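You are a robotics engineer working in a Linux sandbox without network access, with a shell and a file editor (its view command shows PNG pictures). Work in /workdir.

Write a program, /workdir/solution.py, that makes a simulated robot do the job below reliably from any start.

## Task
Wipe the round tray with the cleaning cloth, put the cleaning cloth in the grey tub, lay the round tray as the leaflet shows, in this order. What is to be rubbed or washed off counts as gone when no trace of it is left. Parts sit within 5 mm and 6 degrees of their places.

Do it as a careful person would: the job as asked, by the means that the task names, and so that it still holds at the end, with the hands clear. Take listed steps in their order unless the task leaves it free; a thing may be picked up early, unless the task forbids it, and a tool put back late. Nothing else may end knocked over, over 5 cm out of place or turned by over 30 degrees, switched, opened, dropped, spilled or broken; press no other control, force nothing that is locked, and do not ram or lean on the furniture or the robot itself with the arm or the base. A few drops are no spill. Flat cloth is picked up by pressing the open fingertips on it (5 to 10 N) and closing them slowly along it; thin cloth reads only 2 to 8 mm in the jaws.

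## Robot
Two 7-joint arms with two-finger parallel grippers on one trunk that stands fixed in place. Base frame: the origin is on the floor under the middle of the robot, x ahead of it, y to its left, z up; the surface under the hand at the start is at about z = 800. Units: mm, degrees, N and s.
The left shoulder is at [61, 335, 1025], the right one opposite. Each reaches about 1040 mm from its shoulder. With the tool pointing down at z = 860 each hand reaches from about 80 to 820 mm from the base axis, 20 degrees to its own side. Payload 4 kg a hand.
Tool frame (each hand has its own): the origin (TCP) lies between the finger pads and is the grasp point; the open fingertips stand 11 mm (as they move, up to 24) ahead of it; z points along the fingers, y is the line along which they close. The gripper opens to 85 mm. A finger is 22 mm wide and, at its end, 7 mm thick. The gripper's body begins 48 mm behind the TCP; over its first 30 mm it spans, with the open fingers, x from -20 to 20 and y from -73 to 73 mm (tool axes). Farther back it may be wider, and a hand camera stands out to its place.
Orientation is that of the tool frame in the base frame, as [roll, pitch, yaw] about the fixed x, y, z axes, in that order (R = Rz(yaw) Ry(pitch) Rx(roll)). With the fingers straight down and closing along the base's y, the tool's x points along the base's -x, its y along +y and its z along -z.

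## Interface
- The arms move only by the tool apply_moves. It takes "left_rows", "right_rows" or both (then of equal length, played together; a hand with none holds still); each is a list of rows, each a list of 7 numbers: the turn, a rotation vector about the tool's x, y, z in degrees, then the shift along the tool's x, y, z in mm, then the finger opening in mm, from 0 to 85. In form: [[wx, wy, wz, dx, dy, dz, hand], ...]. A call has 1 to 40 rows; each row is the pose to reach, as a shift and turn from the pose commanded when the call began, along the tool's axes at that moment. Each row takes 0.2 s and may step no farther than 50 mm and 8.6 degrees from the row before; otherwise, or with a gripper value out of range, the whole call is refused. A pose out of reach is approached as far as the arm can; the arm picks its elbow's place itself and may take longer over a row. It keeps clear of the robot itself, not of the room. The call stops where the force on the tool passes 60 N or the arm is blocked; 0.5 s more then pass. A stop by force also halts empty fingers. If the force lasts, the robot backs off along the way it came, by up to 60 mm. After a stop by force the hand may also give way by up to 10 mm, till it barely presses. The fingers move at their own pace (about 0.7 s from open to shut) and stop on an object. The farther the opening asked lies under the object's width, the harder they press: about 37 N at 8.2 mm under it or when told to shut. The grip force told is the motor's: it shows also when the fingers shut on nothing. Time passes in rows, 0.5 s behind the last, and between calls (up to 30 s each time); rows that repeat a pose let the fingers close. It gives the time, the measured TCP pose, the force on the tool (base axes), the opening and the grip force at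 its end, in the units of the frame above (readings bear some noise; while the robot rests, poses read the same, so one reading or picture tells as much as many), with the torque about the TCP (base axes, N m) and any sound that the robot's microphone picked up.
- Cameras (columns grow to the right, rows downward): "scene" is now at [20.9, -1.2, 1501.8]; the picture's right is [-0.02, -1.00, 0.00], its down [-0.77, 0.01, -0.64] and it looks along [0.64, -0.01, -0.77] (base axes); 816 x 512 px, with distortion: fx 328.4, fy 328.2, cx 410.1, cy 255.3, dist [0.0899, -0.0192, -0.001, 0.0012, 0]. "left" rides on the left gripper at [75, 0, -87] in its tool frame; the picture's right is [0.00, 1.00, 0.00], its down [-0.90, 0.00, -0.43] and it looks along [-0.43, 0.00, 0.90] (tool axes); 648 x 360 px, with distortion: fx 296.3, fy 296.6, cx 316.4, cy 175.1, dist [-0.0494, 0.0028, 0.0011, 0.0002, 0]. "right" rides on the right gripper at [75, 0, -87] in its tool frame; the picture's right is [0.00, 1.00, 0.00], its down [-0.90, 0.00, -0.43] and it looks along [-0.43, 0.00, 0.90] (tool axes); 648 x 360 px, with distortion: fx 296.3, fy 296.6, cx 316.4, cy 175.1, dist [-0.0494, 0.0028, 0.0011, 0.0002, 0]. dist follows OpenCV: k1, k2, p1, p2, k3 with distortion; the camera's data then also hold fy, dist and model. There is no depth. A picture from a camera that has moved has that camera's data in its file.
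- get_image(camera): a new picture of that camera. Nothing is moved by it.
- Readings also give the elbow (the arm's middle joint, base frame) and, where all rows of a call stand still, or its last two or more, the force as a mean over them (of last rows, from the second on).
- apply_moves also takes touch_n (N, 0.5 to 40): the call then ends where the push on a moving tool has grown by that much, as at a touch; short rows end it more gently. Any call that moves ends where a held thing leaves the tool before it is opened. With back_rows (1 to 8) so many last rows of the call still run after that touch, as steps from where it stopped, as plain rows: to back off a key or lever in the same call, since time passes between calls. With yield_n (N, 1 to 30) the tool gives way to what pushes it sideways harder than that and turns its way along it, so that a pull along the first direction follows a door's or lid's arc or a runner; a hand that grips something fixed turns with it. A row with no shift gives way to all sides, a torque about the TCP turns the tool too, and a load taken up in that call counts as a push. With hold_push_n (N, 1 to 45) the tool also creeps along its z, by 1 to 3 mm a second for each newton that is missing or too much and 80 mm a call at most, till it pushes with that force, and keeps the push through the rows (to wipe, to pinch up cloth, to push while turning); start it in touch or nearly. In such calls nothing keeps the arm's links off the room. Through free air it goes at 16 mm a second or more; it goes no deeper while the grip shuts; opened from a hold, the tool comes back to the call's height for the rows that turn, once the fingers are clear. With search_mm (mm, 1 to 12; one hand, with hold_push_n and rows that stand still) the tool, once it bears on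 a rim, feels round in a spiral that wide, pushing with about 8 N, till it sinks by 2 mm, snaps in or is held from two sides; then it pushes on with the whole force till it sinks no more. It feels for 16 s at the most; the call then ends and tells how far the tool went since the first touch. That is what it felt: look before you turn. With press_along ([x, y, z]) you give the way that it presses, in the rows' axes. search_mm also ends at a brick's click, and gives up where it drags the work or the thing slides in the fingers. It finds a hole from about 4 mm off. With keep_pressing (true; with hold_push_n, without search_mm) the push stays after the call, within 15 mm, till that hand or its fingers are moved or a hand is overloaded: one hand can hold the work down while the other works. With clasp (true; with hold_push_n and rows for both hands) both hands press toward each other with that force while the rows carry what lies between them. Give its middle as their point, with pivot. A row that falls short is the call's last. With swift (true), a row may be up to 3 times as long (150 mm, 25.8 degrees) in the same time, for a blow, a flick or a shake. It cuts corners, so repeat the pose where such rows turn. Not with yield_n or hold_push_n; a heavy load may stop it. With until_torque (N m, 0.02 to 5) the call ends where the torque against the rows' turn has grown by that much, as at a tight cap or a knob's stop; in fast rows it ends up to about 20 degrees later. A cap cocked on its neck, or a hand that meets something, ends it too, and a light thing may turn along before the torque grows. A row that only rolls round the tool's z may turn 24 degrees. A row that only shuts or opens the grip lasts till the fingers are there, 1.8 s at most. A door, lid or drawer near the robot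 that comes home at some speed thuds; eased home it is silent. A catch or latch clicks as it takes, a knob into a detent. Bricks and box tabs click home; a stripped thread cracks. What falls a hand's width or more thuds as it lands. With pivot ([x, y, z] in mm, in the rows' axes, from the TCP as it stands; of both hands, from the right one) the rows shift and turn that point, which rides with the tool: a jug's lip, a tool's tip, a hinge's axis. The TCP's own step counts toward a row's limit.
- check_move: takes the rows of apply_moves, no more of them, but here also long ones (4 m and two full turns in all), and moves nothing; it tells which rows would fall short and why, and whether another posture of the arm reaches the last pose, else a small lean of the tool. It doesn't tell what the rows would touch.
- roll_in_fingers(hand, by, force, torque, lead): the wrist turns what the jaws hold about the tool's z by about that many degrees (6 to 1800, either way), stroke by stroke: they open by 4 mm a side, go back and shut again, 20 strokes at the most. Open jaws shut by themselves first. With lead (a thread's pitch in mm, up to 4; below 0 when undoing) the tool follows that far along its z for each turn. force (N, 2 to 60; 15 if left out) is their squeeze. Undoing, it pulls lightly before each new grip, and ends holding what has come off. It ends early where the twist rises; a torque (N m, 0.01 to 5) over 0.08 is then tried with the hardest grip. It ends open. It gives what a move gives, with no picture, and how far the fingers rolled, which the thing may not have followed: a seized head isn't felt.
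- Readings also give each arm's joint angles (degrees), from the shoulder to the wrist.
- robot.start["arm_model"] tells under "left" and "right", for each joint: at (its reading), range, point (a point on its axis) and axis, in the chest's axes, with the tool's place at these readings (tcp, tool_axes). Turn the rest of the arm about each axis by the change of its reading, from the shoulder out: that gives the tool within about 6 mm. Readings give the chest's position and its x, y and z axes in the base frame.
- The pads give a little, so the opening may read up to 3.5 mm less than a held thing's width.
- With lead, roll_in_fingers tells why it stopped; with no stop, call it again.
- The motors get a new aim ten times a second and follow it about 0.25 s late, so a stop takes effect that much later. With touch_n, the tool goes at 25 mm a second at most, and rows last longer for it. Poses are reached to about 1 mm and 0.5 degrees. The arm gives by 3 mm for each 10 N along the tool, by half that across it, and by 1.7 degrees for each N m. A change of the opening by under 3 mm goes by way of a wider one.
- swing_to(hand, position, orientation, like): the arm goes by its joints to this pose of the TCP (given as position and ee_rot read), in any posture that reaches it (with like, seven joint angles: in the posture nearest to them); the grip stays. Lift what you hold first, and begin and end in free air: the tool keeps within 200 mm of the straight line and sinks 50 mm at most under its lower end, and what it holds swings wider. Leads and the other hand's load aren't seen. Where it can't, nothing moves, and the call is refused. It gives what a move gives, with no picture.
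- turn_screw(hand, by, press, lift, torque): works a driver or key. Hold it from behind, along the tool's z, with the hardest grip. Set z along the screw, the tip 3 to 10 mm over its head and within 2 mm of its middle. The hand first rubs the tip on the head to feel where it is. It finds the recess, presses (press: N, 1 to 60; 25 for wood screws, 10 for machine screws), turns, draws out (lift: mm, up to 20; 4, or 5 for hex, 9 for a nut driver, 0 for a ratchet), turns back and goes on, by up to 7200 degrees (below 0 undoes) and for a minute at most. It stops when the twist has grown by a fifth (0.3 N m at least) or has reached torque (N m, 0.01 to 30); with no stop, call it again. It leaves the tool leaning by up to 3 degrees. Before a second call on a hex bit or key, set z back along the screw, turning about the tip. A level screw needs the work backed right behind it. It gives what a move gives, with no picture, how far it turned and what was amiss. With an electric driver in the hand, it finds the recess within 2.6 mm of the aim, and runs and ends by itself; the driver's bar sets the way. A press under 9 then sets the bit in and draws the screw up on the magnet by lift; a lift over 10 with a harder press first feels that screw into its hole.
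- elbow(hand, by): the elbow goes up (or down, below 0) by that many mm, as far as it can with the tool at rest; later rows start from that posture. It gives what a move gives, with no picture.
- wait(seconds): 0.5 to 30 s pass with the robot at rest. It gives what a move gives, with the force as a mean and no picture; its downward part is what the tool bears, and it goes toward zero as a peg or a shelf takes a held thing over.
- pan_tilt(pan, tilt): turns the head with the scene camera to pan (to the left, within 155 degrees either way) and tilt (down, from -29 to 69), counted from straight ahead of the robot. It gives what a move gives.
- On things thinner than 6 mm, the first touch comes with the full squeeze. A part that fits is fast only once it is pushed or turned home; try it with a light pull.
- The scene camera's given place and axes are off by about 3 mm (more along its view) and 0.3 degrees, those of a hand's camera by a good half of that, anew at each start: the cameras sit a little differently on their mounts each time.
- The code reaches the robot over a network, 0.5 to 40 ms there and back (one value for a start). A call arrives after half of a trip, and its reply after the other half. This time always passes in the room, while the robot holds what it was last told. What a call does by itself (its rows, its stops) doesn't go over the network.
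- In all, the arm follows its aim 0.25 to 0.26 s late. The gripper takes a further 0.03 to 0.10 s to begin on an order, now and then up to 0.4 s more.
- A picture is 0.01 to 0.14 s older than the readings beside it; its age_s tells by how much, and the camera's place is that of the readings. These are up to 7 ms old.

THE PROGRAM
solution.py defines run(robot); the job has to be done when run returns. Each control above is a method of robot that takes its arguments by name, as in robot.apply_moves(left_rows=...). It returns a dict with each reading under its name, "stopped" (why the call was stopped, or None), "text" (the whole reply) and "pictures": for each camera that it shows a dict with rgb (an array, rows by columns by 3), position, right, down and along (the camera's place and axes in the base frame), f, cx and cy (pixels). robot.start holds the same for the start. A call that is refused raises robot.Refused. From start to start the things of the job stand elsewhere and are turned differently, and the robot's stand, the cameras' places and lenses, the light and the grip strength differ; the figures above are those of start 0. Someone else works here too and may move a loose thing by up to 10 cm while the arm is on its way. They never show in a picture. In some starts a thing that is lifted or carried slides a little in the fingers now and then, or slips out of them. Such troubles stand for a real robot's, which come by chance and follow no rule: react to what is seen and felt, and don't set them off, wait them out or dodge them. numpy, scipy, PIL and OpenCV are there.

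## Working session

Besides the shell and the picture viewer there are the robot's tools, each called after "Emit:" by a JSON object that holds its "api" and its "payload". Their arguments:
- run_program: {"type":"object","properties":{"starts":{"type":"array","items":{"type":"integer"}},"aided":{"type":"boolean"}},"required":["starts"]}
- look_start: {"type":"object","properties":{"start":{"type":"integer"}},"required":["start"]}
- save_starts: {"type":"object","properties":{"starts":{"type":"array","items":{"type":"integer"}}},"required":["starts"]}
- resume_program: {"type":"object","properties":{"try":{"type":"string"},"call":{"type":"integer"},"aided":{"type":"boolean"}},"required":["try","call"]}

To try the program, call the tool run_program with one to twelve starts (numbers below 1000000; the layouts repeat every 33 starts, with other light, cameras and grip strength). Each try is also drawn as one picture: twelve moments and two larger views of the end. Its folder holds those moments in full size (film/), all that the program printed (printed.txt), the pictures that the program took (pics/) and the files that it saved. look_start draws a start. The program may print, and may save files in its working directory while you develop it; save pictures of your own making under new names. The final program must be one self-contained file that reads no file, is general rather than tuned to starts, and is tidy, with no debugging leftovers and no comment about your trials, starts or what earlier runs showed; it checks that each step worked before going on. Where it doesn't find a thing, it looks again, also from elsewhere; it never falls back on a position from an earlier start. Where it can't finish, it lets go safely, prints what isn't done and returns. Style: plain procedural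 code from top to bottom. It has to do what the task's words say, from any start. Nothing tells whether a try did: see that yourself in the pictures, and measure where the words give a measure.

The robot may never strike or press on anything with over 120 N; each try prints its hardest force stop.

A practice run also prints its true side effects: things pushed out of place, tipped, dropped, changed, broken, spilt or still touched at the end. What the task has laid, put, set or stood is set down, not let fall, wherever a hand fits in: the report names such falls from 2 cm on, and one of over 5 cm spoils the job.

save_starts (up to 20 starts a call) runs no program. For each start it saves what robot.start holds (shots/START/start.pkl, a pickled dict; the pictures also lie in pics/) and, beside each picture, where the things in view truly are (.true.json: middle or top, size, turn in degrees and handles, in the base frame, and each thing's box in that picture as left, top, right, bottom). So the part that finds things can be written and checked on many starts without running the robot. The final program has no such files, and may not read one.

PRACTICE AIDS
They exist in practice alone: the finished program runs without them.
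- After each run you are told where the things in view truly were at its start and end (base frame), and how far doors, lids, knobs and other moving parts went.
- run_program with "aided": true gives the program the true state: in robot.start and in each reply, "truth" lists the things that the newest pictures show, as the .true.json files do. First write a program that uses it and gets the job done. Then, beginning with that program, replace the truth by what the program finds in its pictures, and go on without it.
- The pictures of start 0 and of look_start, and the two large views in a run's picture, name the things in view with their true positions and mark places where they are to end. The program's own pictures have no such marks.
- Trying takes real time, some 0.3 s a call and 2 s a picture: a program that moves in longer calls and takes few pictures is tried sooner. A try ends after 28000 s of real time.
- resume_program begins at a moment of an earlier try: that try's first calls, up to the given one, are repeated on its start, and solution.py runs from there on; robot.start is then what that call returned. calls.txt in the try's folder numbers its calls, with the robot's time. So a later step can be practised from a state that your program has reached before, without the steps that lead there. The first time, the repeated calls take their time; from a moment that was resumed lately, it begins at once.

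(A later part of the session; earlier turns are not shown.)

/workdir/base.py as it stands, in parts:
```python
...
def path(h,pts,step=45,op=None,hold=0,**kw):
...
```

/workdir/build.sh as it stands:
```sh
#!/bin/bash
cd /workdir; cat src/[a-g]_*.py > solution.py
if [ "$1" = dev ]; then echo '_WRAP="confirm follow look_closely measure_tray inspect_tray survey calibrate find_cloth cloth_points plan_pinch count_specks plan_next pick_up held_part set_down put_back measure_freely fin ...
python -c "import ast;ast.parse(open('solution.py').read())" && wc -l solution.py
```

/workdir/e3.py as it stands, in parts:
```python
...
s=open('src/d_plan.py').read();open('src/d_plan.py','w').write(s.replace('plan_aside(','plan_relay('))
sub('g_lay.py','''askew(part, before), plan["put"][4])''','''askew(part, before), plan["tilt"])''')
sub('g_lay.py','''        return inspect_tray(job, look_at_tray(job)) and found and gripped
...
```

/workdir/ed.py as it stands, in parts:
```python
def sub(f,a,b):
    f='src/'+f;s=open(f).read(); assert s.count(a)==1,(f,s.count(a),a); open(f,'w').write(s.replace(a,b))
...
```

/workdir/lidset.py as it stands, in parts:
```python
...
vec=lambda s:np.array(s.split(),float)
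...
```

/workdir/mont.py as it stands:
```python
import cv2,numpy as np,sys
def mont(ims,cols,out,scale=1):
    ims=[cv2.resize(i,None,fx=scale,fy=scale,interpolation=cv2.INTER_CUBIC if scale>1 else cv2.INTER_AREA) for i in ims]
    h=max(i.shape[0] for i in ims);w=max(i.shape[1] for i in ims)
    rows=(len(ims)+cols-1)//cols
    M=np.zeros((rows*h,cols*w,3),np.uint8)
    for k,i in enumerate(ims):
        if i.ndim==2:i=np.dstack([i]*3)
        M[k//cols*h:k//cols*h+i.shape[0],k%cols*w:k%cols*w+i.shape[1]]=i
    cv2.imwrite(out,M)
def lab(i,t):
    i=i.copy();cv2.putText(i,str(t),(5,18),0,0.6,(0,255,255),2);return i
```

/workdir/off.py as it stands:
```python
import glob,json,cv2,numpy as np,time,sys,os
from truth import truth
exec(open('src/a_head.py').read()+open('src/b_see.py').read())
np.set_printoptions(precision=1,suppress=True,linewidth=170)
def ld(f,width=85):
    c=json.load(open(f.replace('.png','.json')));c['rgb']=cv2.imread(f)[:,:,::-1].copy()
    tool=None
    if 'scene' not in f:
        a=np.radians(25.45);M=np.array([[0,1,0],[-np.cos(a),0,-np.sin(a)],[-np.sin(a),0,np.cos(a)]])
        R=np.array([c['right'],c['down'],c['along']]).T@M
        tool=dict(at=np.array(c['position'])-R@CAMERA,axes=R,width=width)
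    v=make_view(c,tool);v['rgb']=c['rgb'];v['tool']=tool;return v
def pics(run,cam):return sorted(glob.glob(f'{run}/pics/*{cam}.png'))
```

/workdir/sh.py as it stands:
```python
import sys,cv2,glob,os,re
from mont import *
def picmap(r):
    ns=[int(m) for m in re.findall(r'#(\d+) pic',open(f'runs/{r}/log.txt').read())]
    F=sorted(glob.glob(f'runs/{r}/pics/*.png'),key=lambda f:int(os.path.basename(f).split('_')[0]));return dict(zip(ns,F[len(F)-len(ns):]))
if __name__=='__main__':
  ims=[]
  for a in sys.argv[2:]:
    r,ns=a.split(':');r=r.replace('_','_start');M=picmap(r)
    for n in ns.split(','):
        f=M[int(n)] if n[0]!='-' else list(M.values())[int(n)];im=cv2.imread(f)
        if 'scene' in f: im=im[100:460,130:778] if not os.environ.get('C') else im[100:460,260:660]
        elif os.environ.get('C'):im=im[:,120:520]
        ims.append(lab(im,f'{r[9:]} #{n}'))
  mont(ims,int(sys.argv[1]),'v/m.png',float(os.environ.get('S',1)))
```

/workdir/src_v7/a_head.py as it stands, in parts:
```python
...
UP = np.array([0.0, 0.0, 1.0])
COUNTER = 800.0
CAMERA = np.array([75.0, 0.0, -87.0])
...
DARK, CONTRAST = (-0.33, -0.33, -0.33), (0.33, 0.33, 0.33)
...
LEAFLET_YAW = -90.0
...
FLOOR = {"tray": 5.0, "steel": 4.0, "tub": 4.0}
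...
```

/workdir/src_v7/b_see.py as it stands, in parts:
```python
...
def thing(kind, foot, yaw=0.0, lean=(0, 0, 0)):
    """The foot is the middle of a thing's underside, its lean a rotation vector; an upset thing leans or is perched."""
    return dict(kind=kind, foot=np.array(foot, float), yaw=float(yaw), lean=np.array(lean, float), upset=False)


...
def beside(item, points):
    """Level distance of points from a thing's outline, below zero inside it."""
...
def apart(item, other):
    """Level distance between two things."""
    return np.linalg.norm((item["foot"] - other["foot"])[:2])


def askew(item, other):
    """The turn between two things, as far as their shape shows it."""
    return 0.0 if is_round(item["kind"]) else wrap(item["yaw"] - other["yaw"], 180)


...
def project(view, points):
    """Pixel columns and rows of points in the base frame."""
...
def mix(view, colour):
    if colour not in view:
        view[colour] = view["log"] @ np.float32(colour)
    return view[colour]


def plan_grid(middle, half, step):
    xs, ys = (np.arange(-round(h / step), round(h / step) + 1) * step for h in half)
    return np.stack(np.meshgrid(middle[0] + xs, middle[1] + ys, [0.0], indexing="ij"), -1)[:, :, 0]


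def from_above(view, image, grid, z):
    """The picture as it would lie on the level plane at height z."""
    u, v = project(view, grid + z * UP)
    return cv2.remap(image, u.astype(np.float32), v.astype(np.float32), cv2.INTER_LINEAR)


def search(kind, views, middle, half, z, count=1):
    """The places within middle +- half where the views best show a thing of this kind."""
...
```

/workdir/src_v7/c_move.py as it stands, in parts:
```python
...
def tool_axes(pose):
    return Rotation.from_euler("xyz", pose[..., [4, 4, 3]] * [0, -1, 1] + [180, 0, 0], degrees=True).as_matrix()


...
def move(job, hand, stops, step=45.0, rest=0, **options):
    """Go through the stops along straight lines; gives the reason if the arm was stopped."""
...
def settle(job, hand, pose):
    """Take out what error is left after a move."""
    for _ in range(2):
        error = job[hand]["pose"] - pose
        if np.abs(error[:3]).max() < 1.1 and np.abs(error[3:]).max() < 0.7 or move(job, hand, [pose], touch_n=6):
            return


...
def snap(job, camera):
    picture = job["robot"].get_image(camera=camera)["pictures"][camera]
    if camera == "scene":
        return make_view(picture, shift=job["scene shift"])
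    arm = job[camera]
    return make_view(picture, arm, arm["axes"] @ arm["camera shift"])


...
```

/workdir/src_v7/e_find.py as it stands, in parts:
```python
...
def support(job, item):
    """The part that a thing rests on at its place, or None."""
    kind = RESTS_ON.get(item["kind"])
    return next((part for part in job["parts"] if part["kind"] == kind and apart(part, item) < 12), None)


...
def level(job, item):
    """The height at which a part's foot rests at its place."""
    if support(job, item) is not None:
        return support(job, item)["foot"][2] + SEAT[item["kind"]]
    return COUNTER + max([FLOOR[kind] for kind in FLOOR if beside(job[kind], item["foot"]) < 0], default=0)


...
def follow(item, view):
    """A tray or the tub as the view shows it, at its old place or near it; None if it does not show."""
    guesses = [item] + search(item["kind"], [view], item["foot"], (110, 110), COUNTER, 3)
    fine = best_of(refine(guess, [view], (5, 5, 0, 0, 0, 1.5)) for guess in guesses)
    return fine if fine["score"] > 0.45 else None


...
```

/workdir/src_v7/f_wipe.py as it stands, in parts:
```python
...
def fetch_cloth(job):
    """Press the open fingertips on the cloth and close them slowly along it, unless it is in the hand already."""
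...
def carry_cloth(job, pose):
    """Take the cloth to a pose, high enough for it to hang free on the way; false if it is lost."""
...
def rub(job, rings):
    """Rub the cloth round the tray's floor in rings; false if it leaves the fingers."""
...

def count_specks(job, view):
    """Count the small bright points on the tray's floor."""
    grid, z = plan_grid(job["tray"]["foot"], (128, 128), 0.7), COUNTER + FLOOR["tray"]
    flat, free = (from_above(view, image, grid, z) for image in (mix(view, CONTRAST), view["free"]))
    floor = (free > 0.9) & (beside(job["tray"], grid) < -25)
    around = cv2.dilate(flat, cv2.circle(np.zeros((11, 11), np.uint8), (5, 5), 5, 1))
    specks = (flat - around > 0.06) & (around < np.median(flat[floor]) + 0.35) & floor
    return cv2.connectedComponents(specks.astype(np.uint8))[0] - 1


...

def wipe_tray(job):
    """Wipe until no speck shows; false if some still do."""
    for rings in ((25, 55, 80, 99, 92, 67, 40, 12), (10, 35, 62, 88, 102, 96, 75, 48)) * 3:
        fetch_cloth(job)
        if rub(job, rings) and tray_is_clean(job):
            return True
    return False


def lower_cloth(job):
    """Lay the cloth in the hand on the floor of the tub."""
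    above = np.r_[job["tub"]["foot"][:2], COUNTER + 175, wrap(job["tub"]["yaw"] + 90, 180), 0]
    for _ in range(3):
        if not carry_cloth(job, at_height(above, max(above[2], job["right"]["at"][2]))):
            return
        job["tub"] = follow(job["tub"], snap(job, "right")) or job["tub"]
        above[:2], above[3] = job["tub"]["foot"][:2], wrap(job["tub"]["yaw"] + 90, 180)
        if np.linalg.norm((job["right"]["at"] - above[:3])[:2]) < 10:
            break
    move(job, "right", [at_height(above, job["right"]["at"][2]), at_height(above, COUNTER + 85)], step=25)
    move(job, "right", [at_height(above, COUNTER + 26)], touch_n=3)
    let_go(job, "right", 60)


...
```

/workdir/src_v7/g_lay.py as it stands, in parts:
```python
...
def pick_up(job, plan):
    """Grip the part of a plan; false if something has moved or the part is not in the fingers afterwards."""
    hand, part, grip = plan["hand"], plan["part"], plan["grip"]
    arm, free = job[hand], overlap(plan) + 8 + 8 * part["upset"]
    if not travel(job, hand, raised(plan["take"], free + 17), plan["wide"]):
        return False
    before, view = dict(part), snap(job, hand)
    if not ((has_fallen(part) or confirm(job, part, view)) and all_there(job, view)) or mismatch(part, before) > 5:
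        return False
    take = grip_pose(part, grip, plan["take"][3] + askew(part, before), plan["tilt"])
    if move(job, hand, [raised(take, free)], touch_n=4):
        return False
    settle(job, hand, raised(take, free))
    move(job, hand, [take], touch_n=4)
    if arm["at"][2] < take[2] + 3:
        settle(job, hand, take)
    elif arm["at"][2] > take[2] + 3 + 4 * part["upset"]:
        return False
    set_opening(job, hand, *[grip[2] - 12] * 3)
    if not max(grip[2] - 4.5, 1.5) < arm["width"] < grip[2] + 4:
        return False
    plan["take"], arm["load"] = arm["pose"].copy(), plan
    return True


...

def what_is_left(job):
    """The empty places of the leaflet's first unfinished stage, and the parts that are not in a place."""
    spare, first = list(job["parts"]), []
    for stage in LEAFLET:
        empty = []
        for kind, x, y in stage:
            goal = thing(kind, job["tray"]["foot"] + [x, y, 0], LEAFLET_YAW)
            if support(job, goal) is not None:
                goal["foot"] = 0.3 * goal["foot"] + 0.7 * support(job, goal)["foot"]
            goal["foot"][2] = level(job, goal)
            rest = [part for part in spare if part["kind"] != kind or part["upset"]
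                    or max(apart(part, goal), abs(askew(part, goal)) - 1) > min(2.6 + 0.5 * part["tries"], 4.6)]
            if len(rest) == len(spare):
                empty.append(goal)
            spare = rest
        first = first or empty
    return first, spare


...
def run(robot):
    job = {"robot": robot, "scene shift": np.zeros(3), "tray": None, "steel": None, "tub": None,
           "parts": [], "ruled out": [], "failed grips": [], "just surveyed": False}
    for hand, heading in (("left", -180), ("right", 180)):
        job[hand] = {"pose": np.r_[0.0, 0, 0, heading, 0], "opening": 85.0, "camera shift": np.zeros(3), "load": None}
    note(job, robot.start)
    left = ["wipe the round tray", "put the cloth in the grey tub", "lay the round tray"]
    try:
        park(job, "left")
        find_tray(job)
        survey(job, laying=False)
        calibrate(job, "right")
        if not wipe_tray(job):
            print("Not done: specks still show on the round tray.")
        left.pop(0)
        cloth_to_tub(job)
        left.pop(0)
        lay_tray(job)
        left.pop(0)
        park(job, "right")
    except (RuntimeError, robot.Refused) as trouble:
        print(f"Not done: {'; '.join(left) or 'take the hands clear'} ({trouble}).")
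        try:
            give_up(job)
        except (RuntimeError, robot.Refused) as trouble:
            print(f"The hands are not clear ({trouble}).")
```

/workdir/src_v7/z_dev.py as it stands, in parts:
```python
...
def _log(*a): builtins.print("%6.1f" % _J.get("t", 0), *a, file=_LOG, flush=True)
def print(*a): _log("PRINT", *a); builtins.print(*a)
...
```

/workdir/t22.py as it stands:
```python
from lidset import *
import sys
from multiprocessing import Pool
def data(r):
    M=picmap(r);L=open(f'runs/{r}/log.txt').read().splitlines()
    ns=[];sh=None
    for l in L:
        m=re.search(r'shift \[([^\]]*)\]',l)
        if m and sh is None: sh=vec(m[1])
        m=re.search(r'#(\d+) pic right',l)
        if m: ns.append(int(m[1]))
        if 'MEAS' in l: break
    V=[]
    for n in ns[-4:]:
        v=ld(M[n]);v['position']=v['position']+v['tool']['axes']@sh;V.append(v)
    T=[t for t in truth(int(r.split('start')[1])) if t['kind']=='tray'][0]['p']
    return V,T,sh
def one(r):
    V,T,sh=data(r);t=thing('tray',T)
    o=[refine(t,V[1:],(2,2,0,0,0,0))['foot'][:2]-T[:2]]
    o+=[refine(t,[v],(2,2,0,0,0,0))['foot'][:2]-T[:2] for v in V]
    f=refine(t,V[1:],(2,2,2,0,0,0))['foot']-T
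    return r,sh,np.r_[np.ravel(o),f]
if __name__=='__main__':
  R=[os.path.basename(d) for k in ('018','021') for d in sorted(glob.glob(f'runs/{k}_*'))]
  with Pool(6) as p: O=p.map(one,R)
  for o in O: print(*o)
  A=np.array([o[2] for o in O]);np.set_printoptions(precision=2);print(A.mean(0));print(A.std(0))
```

```bash
cd /workdir && cat > t23.py <<'E'
from lidset import *
from mont import *
def views(r):
    M=picmap(r);L=open(f'runs/{r}/log.txt').read().splitlines();o=[];sh=None
    for l in L:
        m=re.search(r'shift \[([^\]]*)\]',l)
        if m and sh is None: sh=vec(m[1])
        m=re.search(r'#\d+ r .* w ([\d.]+)',l)
        if m:w=float(m[1])
        m=re.search(r'#(\d+) pic right',l)
        if m:n=int(m[1])
        m=re.search(r'follow <tray.*=> <tray \[([^\]]*)\]',l)
        if m:T=vec(m[1])
        if 'count_specks' in l:
            v=ld(M[n],w);v['position']=v['position']+v['tool']['axes']@sh;o.append((v,T))
    return o
def sp(view,T):
    tray=thing('tray',T)
    grid, z = plan_grid(T, (128, 128), 0.7), COUNTER + FLOOR["tray"]
    flat, free = (from_above(view, image, grid, z) for image in (mix(view, CONTRAST), view["free"]))
    floor = (free > 0.9) & (beside(tray, grid) < -25)
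    around = cv2.dilate(flat, cv2.circle(np.zeros((11, 11), np.uint8), (5, 5), 5, 1))
    s=(flat - around > 0.06) & (around < np.median(flat[floor]) + 0.35) & floor
    return s,grid,flat-around,floor&(around < np.median(flat[floor]) + 0.35)
if __name__=='__main__':
  ims=[]
  for k in ('015','018','021'):
    for d in sorted(glob.glob(f'runs/{k}_*')):
        r=os.path.basename(d)
        for i,(v,T) in enumerate(views(r)):
            s,g,c,_=sp(v,T)
            if s.any():
                p=g[s].mean(0);print(r,i,p-T*[1,1,0],c[s].max().round(3),s.sum())
                u,w=project(v,p+805*UP);u,w=int(u),int(w)
                im=np.pad(v['rgb'],((40,40),(40,40),(0,0)))[w:w+80,u:u+80,::-1]
                im=cv2.resize(np.clip((im/255)**0.5*330,0,255).astype(np.uint8),None,fx=4,fy=4,interpolation=cv2.INTER_CUBIC)
                ims.append(lab(im,f'{r[9:]} v{i}'))
  mont(ims,4,'v/m.png',1)
E
python t23.py
```

```text
015_start100 1 [-70.2 -97.5   0. ] 0.075 3
018_start303 1 [-73.5 -93.3   0. ] 0.263 4
018_start307 1 [  6.3 -27.3   0. ] 0.061 1
018_start311 1 [ 28.7 -49.7   0. ] 0.063 1
018_start311 2 [-50.8 -52.5   0. ] 0.071 2
021_start419 1 [-59.9 -94.5   0. ] 0.071 2
021_start421 1 [-66.5 -94.3   0. ] 0.114 4
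021_start421 2 [-67.2 -36.4   0. ] 0.073 1
```

View /workdir/v/m.png

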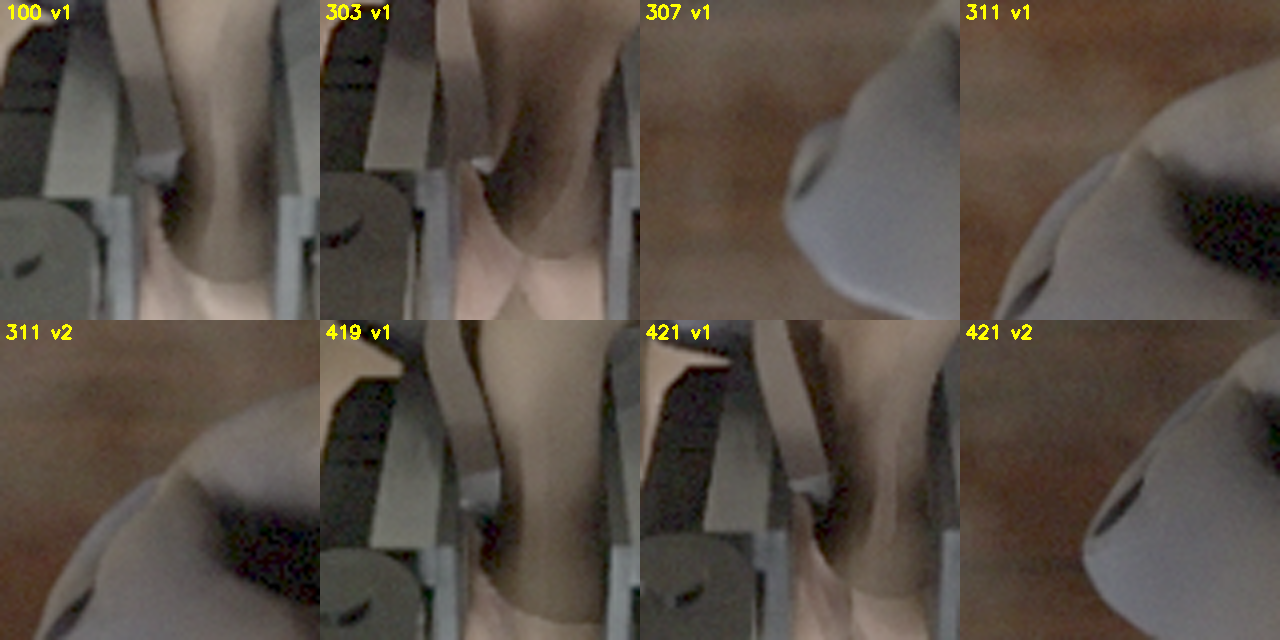

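```bash
cd /workdir && cat > t24.py <<'E'
from t23 import *
ims=[]
for r in ('021_start400','018_start303','021_start423'):
    V=views(r);cov=0
    for v,T in V:
        s,g,c,ok=sp(v,T)
        im=from_above(v,v['rgb'],g,805)[::-1,::-1,::-1];ok=ok[::-1,::-1];cov=cov+ok
        im=np.clip((im/255)**0.5*300,0,255).astype(np.uint8);im[~ok]//=2;im[~ok,0]+=60
        ims.append(im)
    ims.append(cv2.applyColorMap((cov*63).astype(np.uint8),cv2.COLORMAP_JET))
mont(ims,5,'v/m.png',0.8)
E
python t24.py
```

```text
(no output)
```

View /workdir/v/m.png

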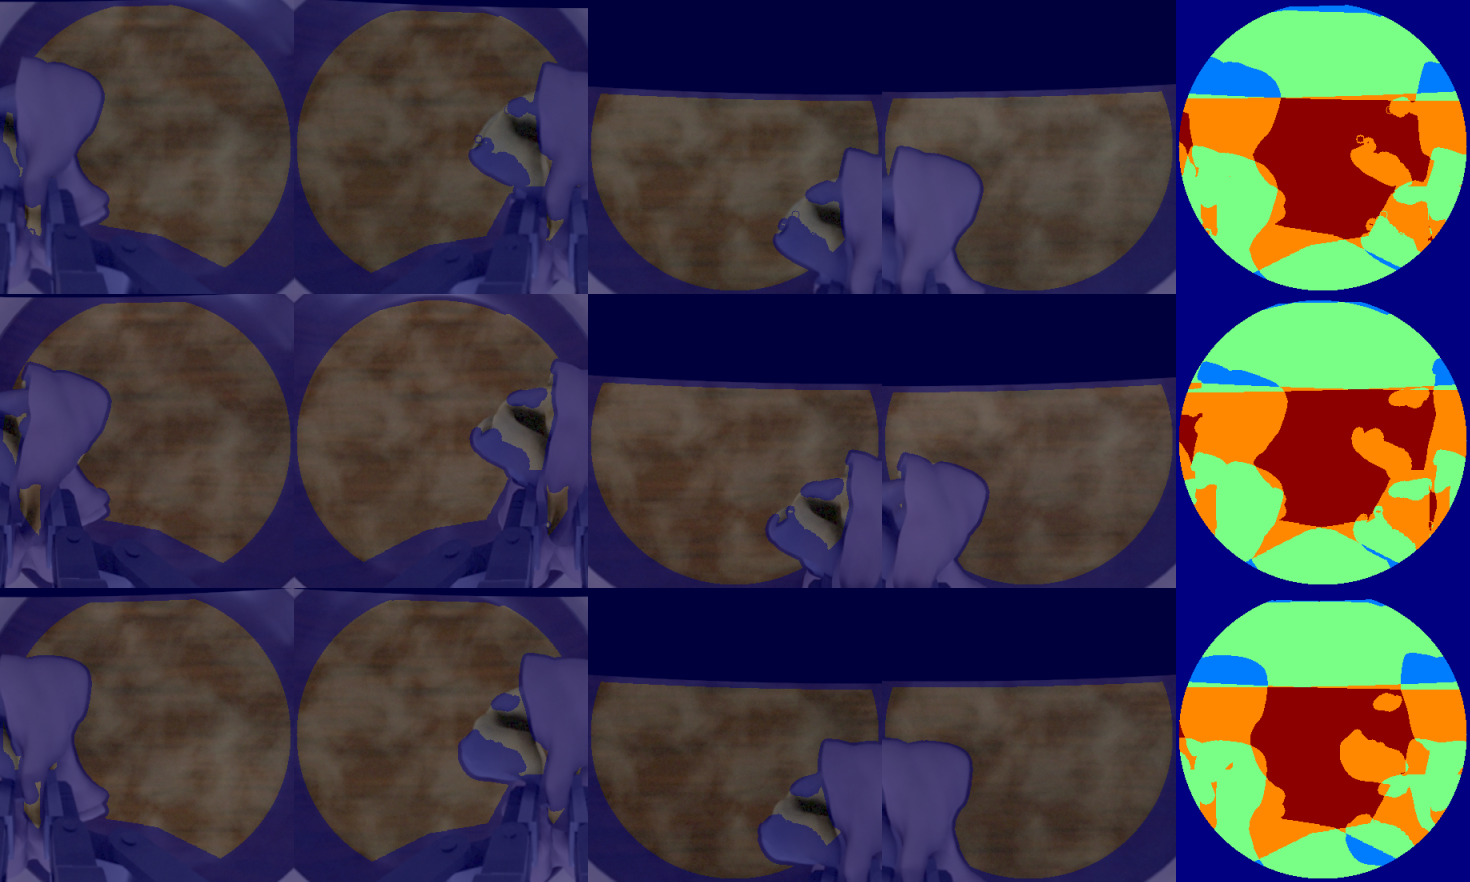

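```bash
cd /workdir && cat ed.py && python - <<'E'
from ed import *
import re
s=open('src/f_wipe.py').read()
a=s.index('def count_specks');b=s.index('def lower_cloth')
s=s[:a]+'''def find_specks(job, view):
    """Maps of the tray's floor: where the view shows small bright points, and where it could show them."""
    grid, z = plan_grid(job["tray"]["foot"], (128, 128), 0.7), COUNTER + FLOOR["tray"]
    flat, free = (from_above(view, image, grid, z) for image in (mix(view, CONTRAST), view["free"]))
    floor = (free > 0.9) & (beside(job["tray"], grid) < -25)
    around = cv2.dilate(flat, cv2.circle(np.zeros((11, 11), np.uint8), (5, 5), 5, 1))
    floor &= around < np.median(flat[floor]) + 0.35
    specks = (flat - around > 0.06) & floor
    return [cv2.dilate(marks.astype(np.uint8), np.ones((7, 7), np.uint8)) for marks in (specks, floor)]


def tray_is_clean(job):
    """Look at the tray past both sides of the cloth in the hand; unlike a glint, a speck stays at its spot."""
    maps = []
    for x, y in ((-10, 105), (-10, -105), (-90, -105), (-90, 105)):
        pose = np.r_[job["tray"]["foot"] + [x, y, 235], 0, 25]
        pose[:3] -= tool_axes(pose) @ CAMERA
        if not carry_cloth(job, pose):
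            return False
        view = snap(job, "right")
        job["tray"] = follow(job["tray"], view) or job["tray"]
        maps.append(find_specks(job, view))
    specks, looks = np.sum(maps, axis=0)
    return (specks < np.clip(looks, 1, 2)).all()


def wipe_tray(job):
    """Wipe until no speck shows."""
    for rings in ((25, 55, 80, 99, 92, 67, 40, 12), (10, 35, 62, 88, 102, 96, 75, 48)) * 3:
        fetch_cloth(job)
        if rub(job, rings) and tray_is_clean(job):
            return
    carry_cloth(job, np.r_[job["tray"]["foot"][:2], COUNTER + 62, 0, 20])
    raise RuntimeError("the tray did not come clean")


'''+s[b:]
open('src/f_wipe.py','w').write(s)
sub('g_lay.py','''        if not wipe_tray(job):
            print("Not done: specks still show on the round tray.")
''','''        wipe_tray(job)
''')
sub('g_lay.py','''    move(job, hand, [take], touch_n=4)
    if arm["at"][2] < take[2] + 3:
        settle(job, hand, take)
    elif arm["at"][2] > take[2] + 3 + 4 * part["upset"]:
''','''    if not move(job, hand, [take], touch_n=4) or arm["at"][2] < take[2] + 3:
        settle(job, hand, take)
    if arm["at"][2] > take[2] + 3 + 4 * part["upset"]:
''')
sub('g_lay.py','''            goal = thing(kind, job["tray"]["foot"] + [x, y, 0], LEAFLET_YAW)
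            if support(job, goal) is not None:
                goal["foot"] = 0.3 * goal["foot"] + 0.7 * support(job, goal)["foot"]
            goal["foot"][2] = level(job, goal)
            rest = [part for part in spare if part["kind"] != kind or part["upset"]
                    or max(apart(part, goal), abs(askew(part, goal)) - 1) > min(2.6 + 0.5 * part["tries"], 4.6)]
''','''            place = thing(kind, job["tray"]["foot"] + [x, y, 0], LEAFLET_YAW)
            goal = thing(kind, 0.3 * place["foot"] + 0.7 * (support(job, place) or place)["foot"], LEAFLET_YAW)
            goal["foot"][2] = level(job, goal)
            rest = [part for part in spare if part["kind"] != kind or not sits_well(part, place, goal)]
''')
sub('g_lay.py','''def what_is_left(job):''','''def sits_well(part, place, goal):
    """Whether a part is near enough to its place and to the middle of what it rests on; each new try eases this."""
    miss = max(apart(part, place) - 0.5, apart(part, goal), abs(askew(part, goal)) - 1.4)
    return not part["upset"] and miss < min(2.1 + 0.5 * part["tries"], 4.4)


def what_is_left(job):''')
E
sed -i 's/count_specks/tray_is_clean/' build.sh
cat > t25.py <<'E'
from t23 import *
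exec(open('src/f_wipe.py').read())
for k in ('015','018','021'):
    for d in sorted(glob.glob(f'runs/{k}_*')):
        r=os.path.basename(d)
        sp_,lk=np.sum([find_specks({'tray':thing('tray',T)},v) for v,T in views(r)],axis=0)
        print(r[9:],(sp_>=np.clip(lk,1,2)).sum(),sp_.max(),end=' | ')
E
python t25.py
```

```text
def sub(f,a,b):
    f='src/'+f;s=open(f).read(); assert s.count(a)==1,(f,s.count(a),a); open(f,'w').write(s.replace(a,b))
def func(f,name,new):
    import re
    f='src/'+f;s=open(f).read();m=re.search(r'^def '+name+r'\(.*?(?=\n\n\n|\n\Z)',s,re.S|re.M);assert m,name
    open(f,'w').write(s[:m.start()]+new.strip('\n')+s[m.end():] if new else s[:m.start()]+s[m.end()+3:])
100 0 1 | 101 0 0 | 102 0 0 | 105 0 0 | 106 0 0 | 109 0 0 | 111 0 0 | 112 0 0 | 113 0 0 | 115 0 0 | 117 0 0 | 48 0 0 | 298 0 0 | 300 0 0 | 303 0 1 | 304 0 0 | 305 0 0 | 307 0 1 | 309 0 0 | 310 0 0 | 311 0 1 | 317 0 0 | 323 0 0 | 329 0 0 | 400 0 0 | 405 0 0 | 415 0 0 | 417 0 0 | 418 0 0 | 419 0 1 | 420 0 0 | 421 0 1 | 423 0 0 | 425 0 0 | 426 0 0 | 427 0 0 | 
```

```bash
cd /workdir && cat > halfwipe.py <<'E'
_rub, _N = rub, []
def rub(job, rings):
    _N.append(1)
    return _rub(job, (25, 55, 68) if len(_N) == 1 else rings)
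_fs = find_specks
def find_specks(job, view):
    r = _fs(job, view); _log("  SPECKS", cv2.connectedComponents(r[0])[0] - 1); return r
def cloth_to_tub(job):
    carry_cloth(job, np.r_[job["tray"]["foot"][:2], COUNTER + 62, 0, 20])
    raise RuntimeError("test over")
E
./build.sh dev halfwipe.py
```

```text
1456 solution.py
```

Emit:
{"api": "run_program", "payload": {"starts": [0,2], "aided": true}}

```text
start 0: the program ran to its end; ended at 163 s after 71 calls; force stops 0; side effects: none; picture: runs/022_start0/film.png
truly, at the start (base frame, mm): cleaning cloth middle [736.0, -196.0, 818.0]; round tray middle [742.0, -195.0, 815.0], turned -90.0 degrees; cloth tub top [495.0, -261.0, 804.0], turned -89.0 degrees; coaster middle [389.0, 30.0, 810.0], turned -90.0 degrees; tooth beaker middle [481.0, 30.0, 848.0], turned -90.0 degrees; coaster middle [389.0, -60.0, 810.0], turned -90.0 degrees; tooth beaker middle [481.0, -60.0, 848.0], turned -90.0 degrees; oblong soap dish middle [571.0, 145.0, 806.0], turned 77.0 degrees; wrapped soap middle [389.0, 113.0, 815.0], turned -90.0 degrees; cotton pad jar middle [571.0, 325.0, 830.0], turned -92.0 degrees; jar lid middle [481.0, 154.0, 819.0], turned 119.0 degrees; steel service tray middle [435.0, 75.0, 807.0], turned -90.0 degrees; grey tub middle [495.0, -261.0, 827.0], turned -89.0 degrees
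truly, at the end (base frame, mm): cleaning cloth middle [735.0, -200.0, 818.0]; round tray middle [742.0, -195.0, 815.0], turned -90.0 degrees; cloth tub top [495.0, -261.0, 804.0], turned -89.0 degrees; coaster middle [389.0, 30.0, 810.0], turned -90.0 degrees; tooth beaker middle [481.0, 30.0, 848.0], turned -90.0 degrees; coaster middle [389.0, -60.0, 810.0], turned -90.0 degrees; tooth beaker middle [481.0, -60.0, 848.0], turned -90.0 degrees; oblong soap dish middle [571.0, 145.0, 806.0], turned 77.0 degrees; wrapped soap middle [389.0, 113.0, 815.0], turned -90.0 degrees; cotton pad jar middle [571.0, 325.0, 830.0], turned -92.0 degrees; jar lid middle [481.0, 154.0, 819.0], turned 119.0 degrees; grey tub middle [495.0, -261.0, 827.0], turned -89.0 degrees; squeegee middle [653.0, 718.0, 812.0], turned 90.0 degrees
truly, parts that move: amenity box lid turns from 0 (shut) to 100 (open) degrees: -0 at the start, -0 to -0 on the way, -0 at the end; towel ring turns from 0 (shut) to 100 (open) degrees: 0 at the start, 0 to 0 on the way, 0 at the end
Not done: put the cloth in the grey tub; lay the round tray (test over).

start 2: the program ran to its end; ended at 194 s after 84 calls; force stops 0; side effects: none; picture: runs/022_start2/film.png
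truly, at the start (base frame, mm): cleaning cloth middle [686.0, -146.0, 818.0]; round tray middle [692.0, -145.0, 815.0], turned -90.0 degrees; cloth tub top [383.0, -218.0, 804.0], turned -89.0 degrees; coaster middle [339.0, 80.0, 810.0], turned -90.0 degrees; tooth beaker middle [320.0, -15.0, 848.0], turned -177.0 degrees; coaster middle [523.0, 84.0, 806.0], turned 164.0 degrees; tooth beaker middle [433.0, -33.0, 848.0], turned -27.0 degrees; oblong soap dish middle [339.0, 255.0, 810.0], turned -90.0 degrees; wrapped soap middle [520.0, 436.0, 811.0], turned -146.0 degrees; cotton pad jar middle [519.0, 326.0, 830.0], turned 99.0 degrees; jar lid middle [427.0, 181.0, 819.0], turned 11.0 degrees; grey tub middle [383.0, -218.0, 827.0], turned -89.0 degrees; steel service tray middle [385.0, 125.0, 807.0], turned -90.0 degrees
truly, at the end (base frame, mm): cleaning cloth middle [689.0, -155.0, 817.0]; round tray middle [692.0, -145.0, 815.0], turned -90.0 degrees; cloth tub top [383.0, -218.0, 804.0], turned -89.0 degrees; coaster middle [339.0, 80.0, 810.0], turned -90.0 degrees; tooth beaker middle [320.0, -15.0, 848.0], turned -177.0 degrees; coaster middle [523.0, 84.0, 806.0], turned 164.0 degrees; tooth beaker middle [433.0, -33.0, 848.0], turned -27.0 degrees; oblong soap dish middle [339.0, 255.0, 810.0], turned -90.0 degrees; wrapped soap middle [520.0, 436.0, 811.0], turned -146.0 degrees; cotton pad jar middle [519.0, 326.0, 830.0], turned 99.0 degrees; jar lid middle [427.0, 181.0, 819.0], turned 11.0 degrees; grey tub middle [383.0, -218.0, 827.0], turned -89.0 degrees; squeegee middle [603.0, 768.0, 812.0], turned 90.0 degrees
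truly, parts that move: amenity box lid turns from 0 (shut) to 100 (open) degrees: -0 at the start, -0 to -0 on the way, -0 at the end; towel ring turns from 0 (shut) to 100 (open) degrees: 0 at the start, 0 to 0 on the way, 0 at the end
Not done: put the cloth in the grey tub; lay the round tray (test over).
```

```bash
cd /workdir && grep -h "SPECKS\|tray_is_clean" runs/022_*/log.txt; n=$(awk '/ pic right/{d=$2} /SPECKS/{printf "%s,",d}' runs/022_start0/log.txt | tr -d '#' | sed 's/,$//'); echo $n; C=1 python sh.py 4 022_0:$n; python - <<'E'
import cv2,numpy as np
m=cv2.imread('/workdir/v/m.png');cv2.imwrite('/workdir/v/m.png',np.clip((m/255)**0.6*300,0,255).astype(np.uint8))
E
```

```text
  89.2   SPECKS 50
  92.1   SPECKS 59
  94.8   SPECKS 29
  98.0   SPECKS 26
  98.0 tray_is_clean => False
 136.9   SPECKS 0
 139.9   SPECKS 0
 142.7   SPECKS 0
 146.2   SPECKS 0
 146.2 tray_is_clean => True
 118.6   SPECKS 29
 121.7   SPECKS 50
 124.4   SPECKS 22
 127.8   SPECKS 14
 127.8 tray_is_clean => False
 167.0   SPECKS 0
 169.9   SPECKS 0
 172.7   SPECKS 1
 176.2   SPECKS 0
 176.2 tray_is_clean => True
36,38,40,42,54,56,58,60
```

View /workdir/v/m.png

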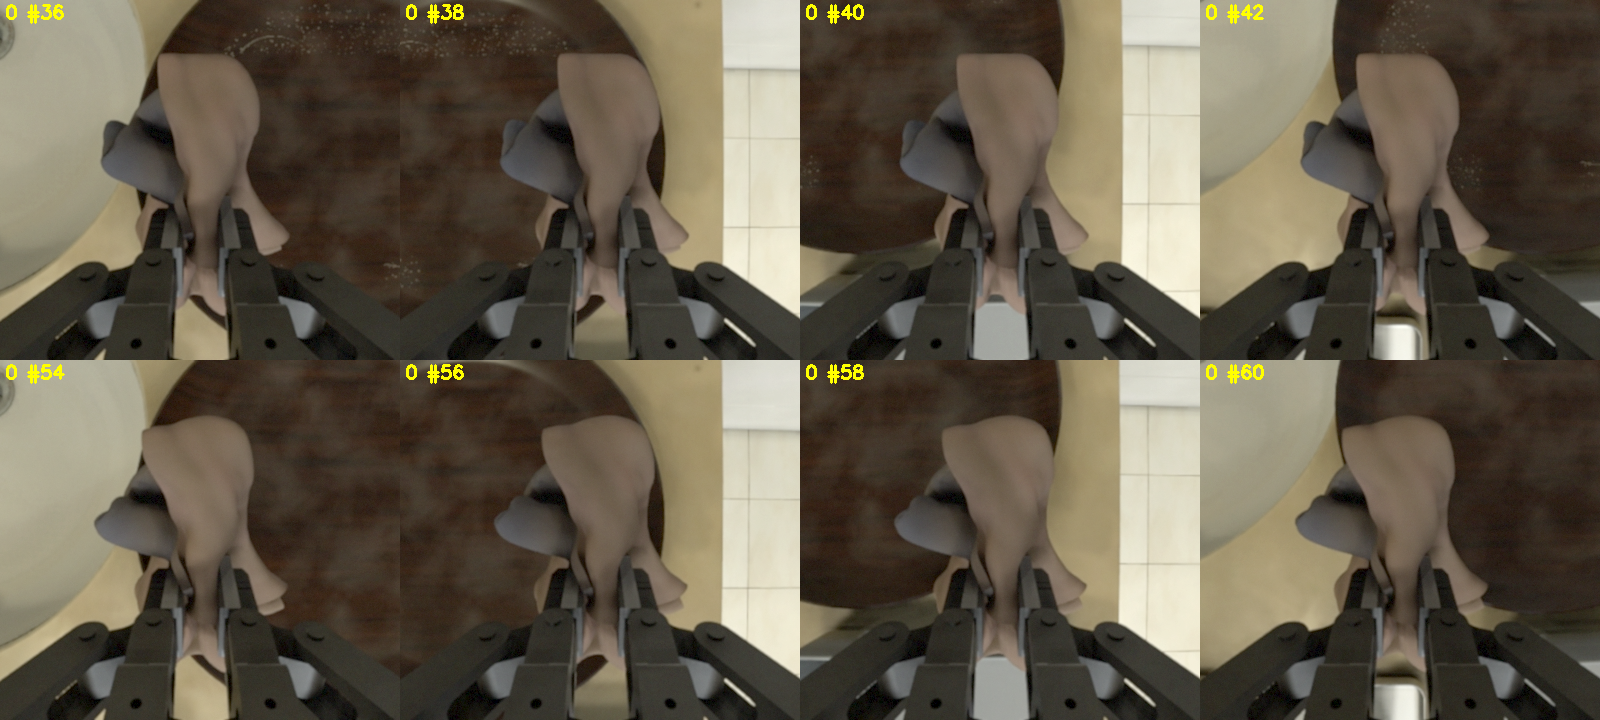

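```bash
cd /workdir && cat > t26.py <<'E'
from t22 import *
from mont import *
ims=[]
R=[os.path.basename(d) for k in sys.argv[1:] for d in sorted(glob.glob(f'runs/{k}_*'))]
for r in R:
    V,T,sh=data(r)
    g=plan_grid(T+[105,0,0],(30,95),0.5)
    im=from_above(V[2],V[2]['rgb'],g,805)[::-1,::-1,::-1].astype(float)
    im=np.clip(im/np.median(im)*70,0,255).astype(np.uint8)
    ims.append(lab(im,r[9:]))
mont(ims,4,'v/m.png',1)
E
python t26.py 018 021
```

```text
(no output)
```

View /workdir/v/m.png

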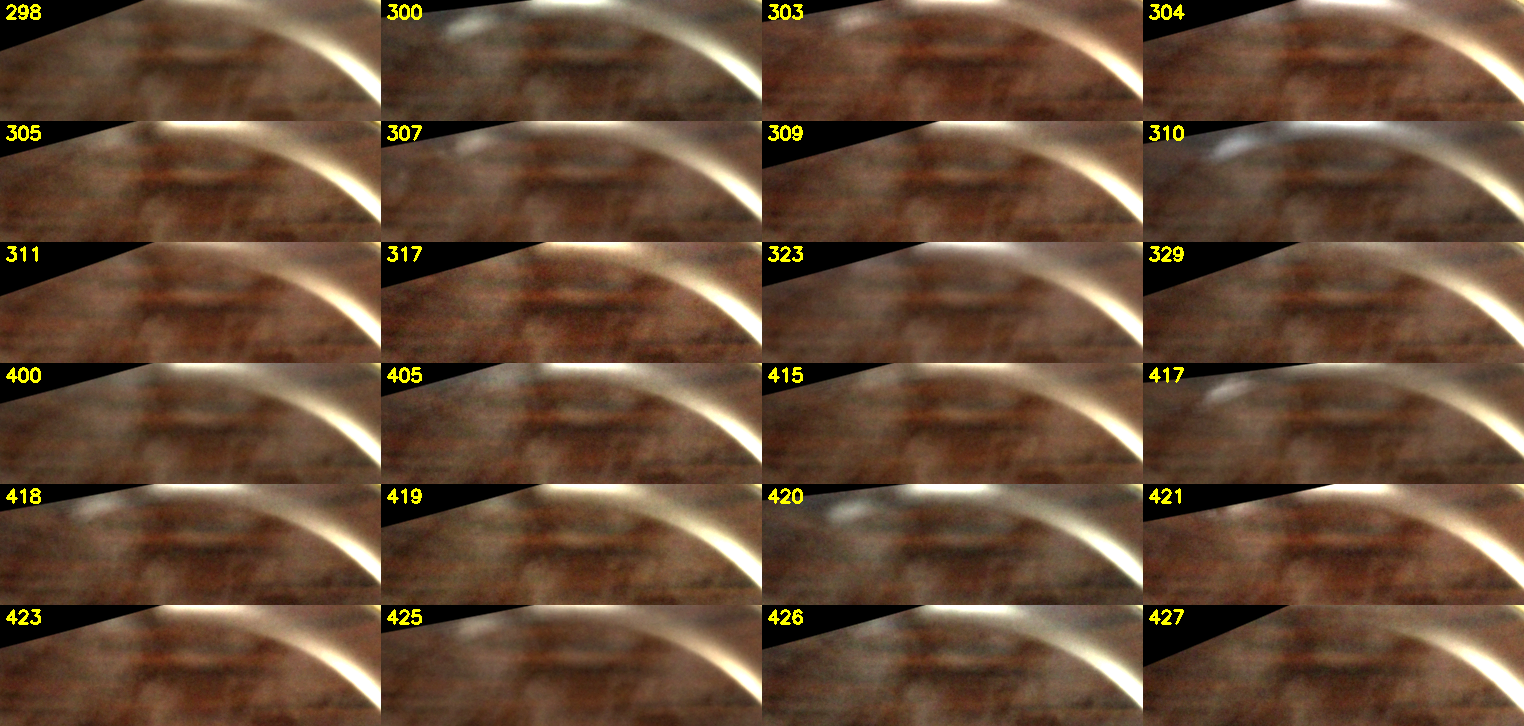

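```bash
cd /workdir && sed -i "s/if 'count_specks' in l/if 'count_specks' in l or 'SPECKS' in l/" t23.py && cat > t27.py <<'E'
from t23 import *
ims=[]
for r in ('022_start0','022_start2'):
    V=views(r)[:4];acc=0;n=0
    for v,T in V:
        s,g,c,ok=sp(v,T)
        im=from_above(v,v['rgb'],g,805).astype(float)
        ok2=cv2.morphologyEx(ok.astype(np.uint8),cv2.MORPH_CLOSE,np.ones((15,15),np.uint8))>0
        im/=np.median(im[ok]);acc=acc+im*ok2[...,None];n=n+ok2
    im=np.clip(acc/np.maximum(n,1)[...,None]*70,0,255).astype(np.uint8)[::-1,::-1,::-1].copy()
    im=cv2.resize(im,None,fx=2,fy=2,interpolation=cv2.INTER_CUBIC);c=im.shape[0]//2
    for R in (80,100,120): cv2.circle(im,(c,c),int(R/0.35),(0,120,0),1)
    ims.append(im)
mont(ims,2,'v/m.png',1)
E
python t27.py
```

```text
(no output)
```

View /workdir/v/m.png

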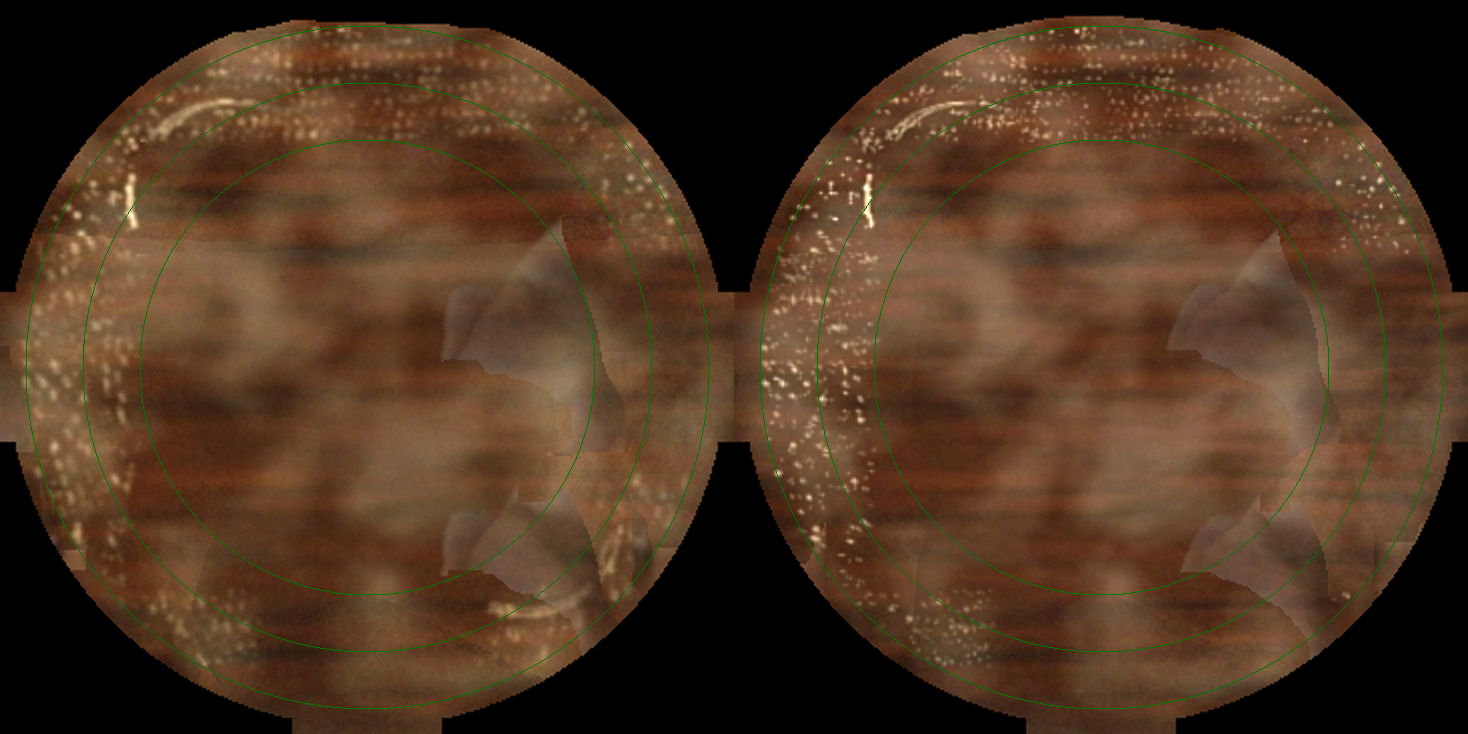

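```bash
cd /workdir && cat > t28.py <<'E'
from t23 import *
import t22
def hp(v,T):
    g=plan_grid(T,(128,128),0.5);f=from_above(v,mix(v,CONTRAST),g,805)
    return cv2.GaussianBlur(f,(0,0),1.2)-cv2.GaussianBlur(f,(0,0),5),from_above(v,v['free'],g,805)>0.9,f
V=views('022_start2')
# view 1 shows the left band, view 0 the far band
temps=[]
for i in (0,1):
    d,fr,fd=hp(*V[i]);c,_,fc=hp(*V[i+4])
    ok=fr&(cv2.GaussianBlur(fc,(0,0),3)<np.median(fc)+0.3)
    ok=cv2.erode(ok.astype(np.uint8),np.ones((25,25)))>0
    temps.append((d,c,ok))
g=plan_grid((0,0),(128,128),0.5);X,Y=g[...,0],g[...,1];Rr=np.hypot(X,Y)
zones={'far':(0,(X>102)&(Y<10)&(Rr<120)),'farL':(1,(X>102)&(Y>10)&(Rr<120)),'left':(1,(Y>102)&(X>-45)&(Rr<120)),'diagL':(1,(X>60)&(Y>60)&(Rr>100)&(Rr<120)),'diagR':(0,(X>60)&(Y<-60)&(Rr>100)&(Rr<120))}
def best(img,fr,name):
    i,z=zones[name];d,c,ok=temps[i];t=np.where(d>0.04,d,0);m=z&ok;t=(t-t[m].mean())*m
    # remove what the wood grain explains
    t=t-c*m*((t*c)[m].sum()/(c*c)[m].sum())
    r=[]
    for a in range(-5,6):
        for b in range(-5,6):
            s=np.roll(img,(a,b),(0,1));f=np.roll(fr,(a,b),(0,1))
            r.append((s*t*f).sum()/max((d*t*f).sum(),1e-6))
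    return max(r)
print('dirty, other start:',*[f'{n} {best(*hp(*views("022_start0")[zones[n][0]])[:2],n):.2f}' for n in zones])
print('twice wiped:',*[f'{n} {best(*hp(*views("022_start0")[4+zones[n][0]])[:2],n):.2f}' for n in zones])
for k in sys.argv[1:]:
  for d in sorted(glob.glob(f'runs/{k}_*')):
    r=os.path.basename(d);W=views(r)
    H=[hp(*W[i])[:2] for i in (0,1)]
    print(r,*[f'{n} {best(*H[zones[n][0]],n):.2f}' for n in zones])
E
python t28.py 021
```

```text
dirty, other start: far 0.81 farL 0.73 left 0.69 diagL 0.76 diagR 0.62
twice wiped: far 0.02 farL 0.03 left 0.00 diagL 0.01 diagR 0.03
021_start400 far 0.04 farL 0.04 left -0.00 diagL 0.01 diagR 0.03
021_start405 far 0.04 farL 0.05 left 0.01 diagL 0.01 diagR 0.04
021_start415 far 0.04 farL 0.05 left 0.01 diagL 0.02 diagR 0.05
021_start417 far 0.05 farL 0.06 left 0.01 diagL 0.01 diagR 0.03
021_start418 far 0.03 farL 0.06 left 0.02 diagL 0.00 diagR 0.04
021_start419 far 0.02 farL 0.06 left 0.01 diagL 0.01 diagR 0.05
021_start420 far 0.03 farL 0.07 left 0.01 diagL 0.01 diagR 0.03
021_start421 far 0.02 farL 0.04 left 0.02 diagL 0.01 diagR 0.04
021_start423 far 0.03 farL 0.06 left 0.01 diagL 0.01 diagR 0.04
021_start425 far 0.02 farL 0.05 left 0.02 diagL 0.01 diagR 0.03
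021_start426 far 0.05 farL 0.06 left 0.01 diagL 0.01 diagR 0.04
021_start427 far 0.03 farL 0.04 left 0.01 diagL 0.01 diagR 0.02
```

```bash
cd /workdir && cat > t29.py <<'E'
from t23 import *
def hp(v,T):
    g=plan_grid(T,(128,128),0.5);f=from_above(v,mix(v,CONTRAST),g,805)
    return (f-cv2.GaussianBlur(f,(0,0),7))[300:510,150:480]
def align(a,ref):
    W=np.eye(2,3,dtype=np.float32)
    cc,W=cv2.findTransformECC(ref[:150,:200].copy(),a[:150,:200].copy(),W,cv2.MOTION_TRANSLATION,(3,60,1e-5),None,5)
    return cv2.warpAffine(a,W,a.shape[::-1],flags=cv2.INTER_LINEAR|cv2.WARP_INVERSE_MAP)
V=views('022_start2');ref=hp(*V[5]);dirty=align(hp(*V[1]),ref)
two=(ref+align(hp(*views('022_start0')[5]),ref))/2
A=[align(hp(*views(os.path.basename(d))[1]),ref) for k in ('015','018','021') for d in sorted(glob.glob(f'runs/{k}_*'))]
sh=lambda a,g:cv2.cvtColor(cv2.resize(np.clip(128+a*g,0,255).astype(np.uint8)[::-1,::-1],None,fx=2.2,fy=2.2,interpolation=cv2.INTER_CUBIC),cv2.COLOR_GRAY2BGR)
mont([lab(sh(dirty,400),'dirty x1'),lab(sh(np.median(A,0),2400),'36 wiped x6'),lab(sh(two,2400),'twice wiped x6'),lab(sh(np.median(A,0)-two,2400),'diff x6')],2,'v/m.png',1)
E
python t29.py
```

```text
(no output)
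```

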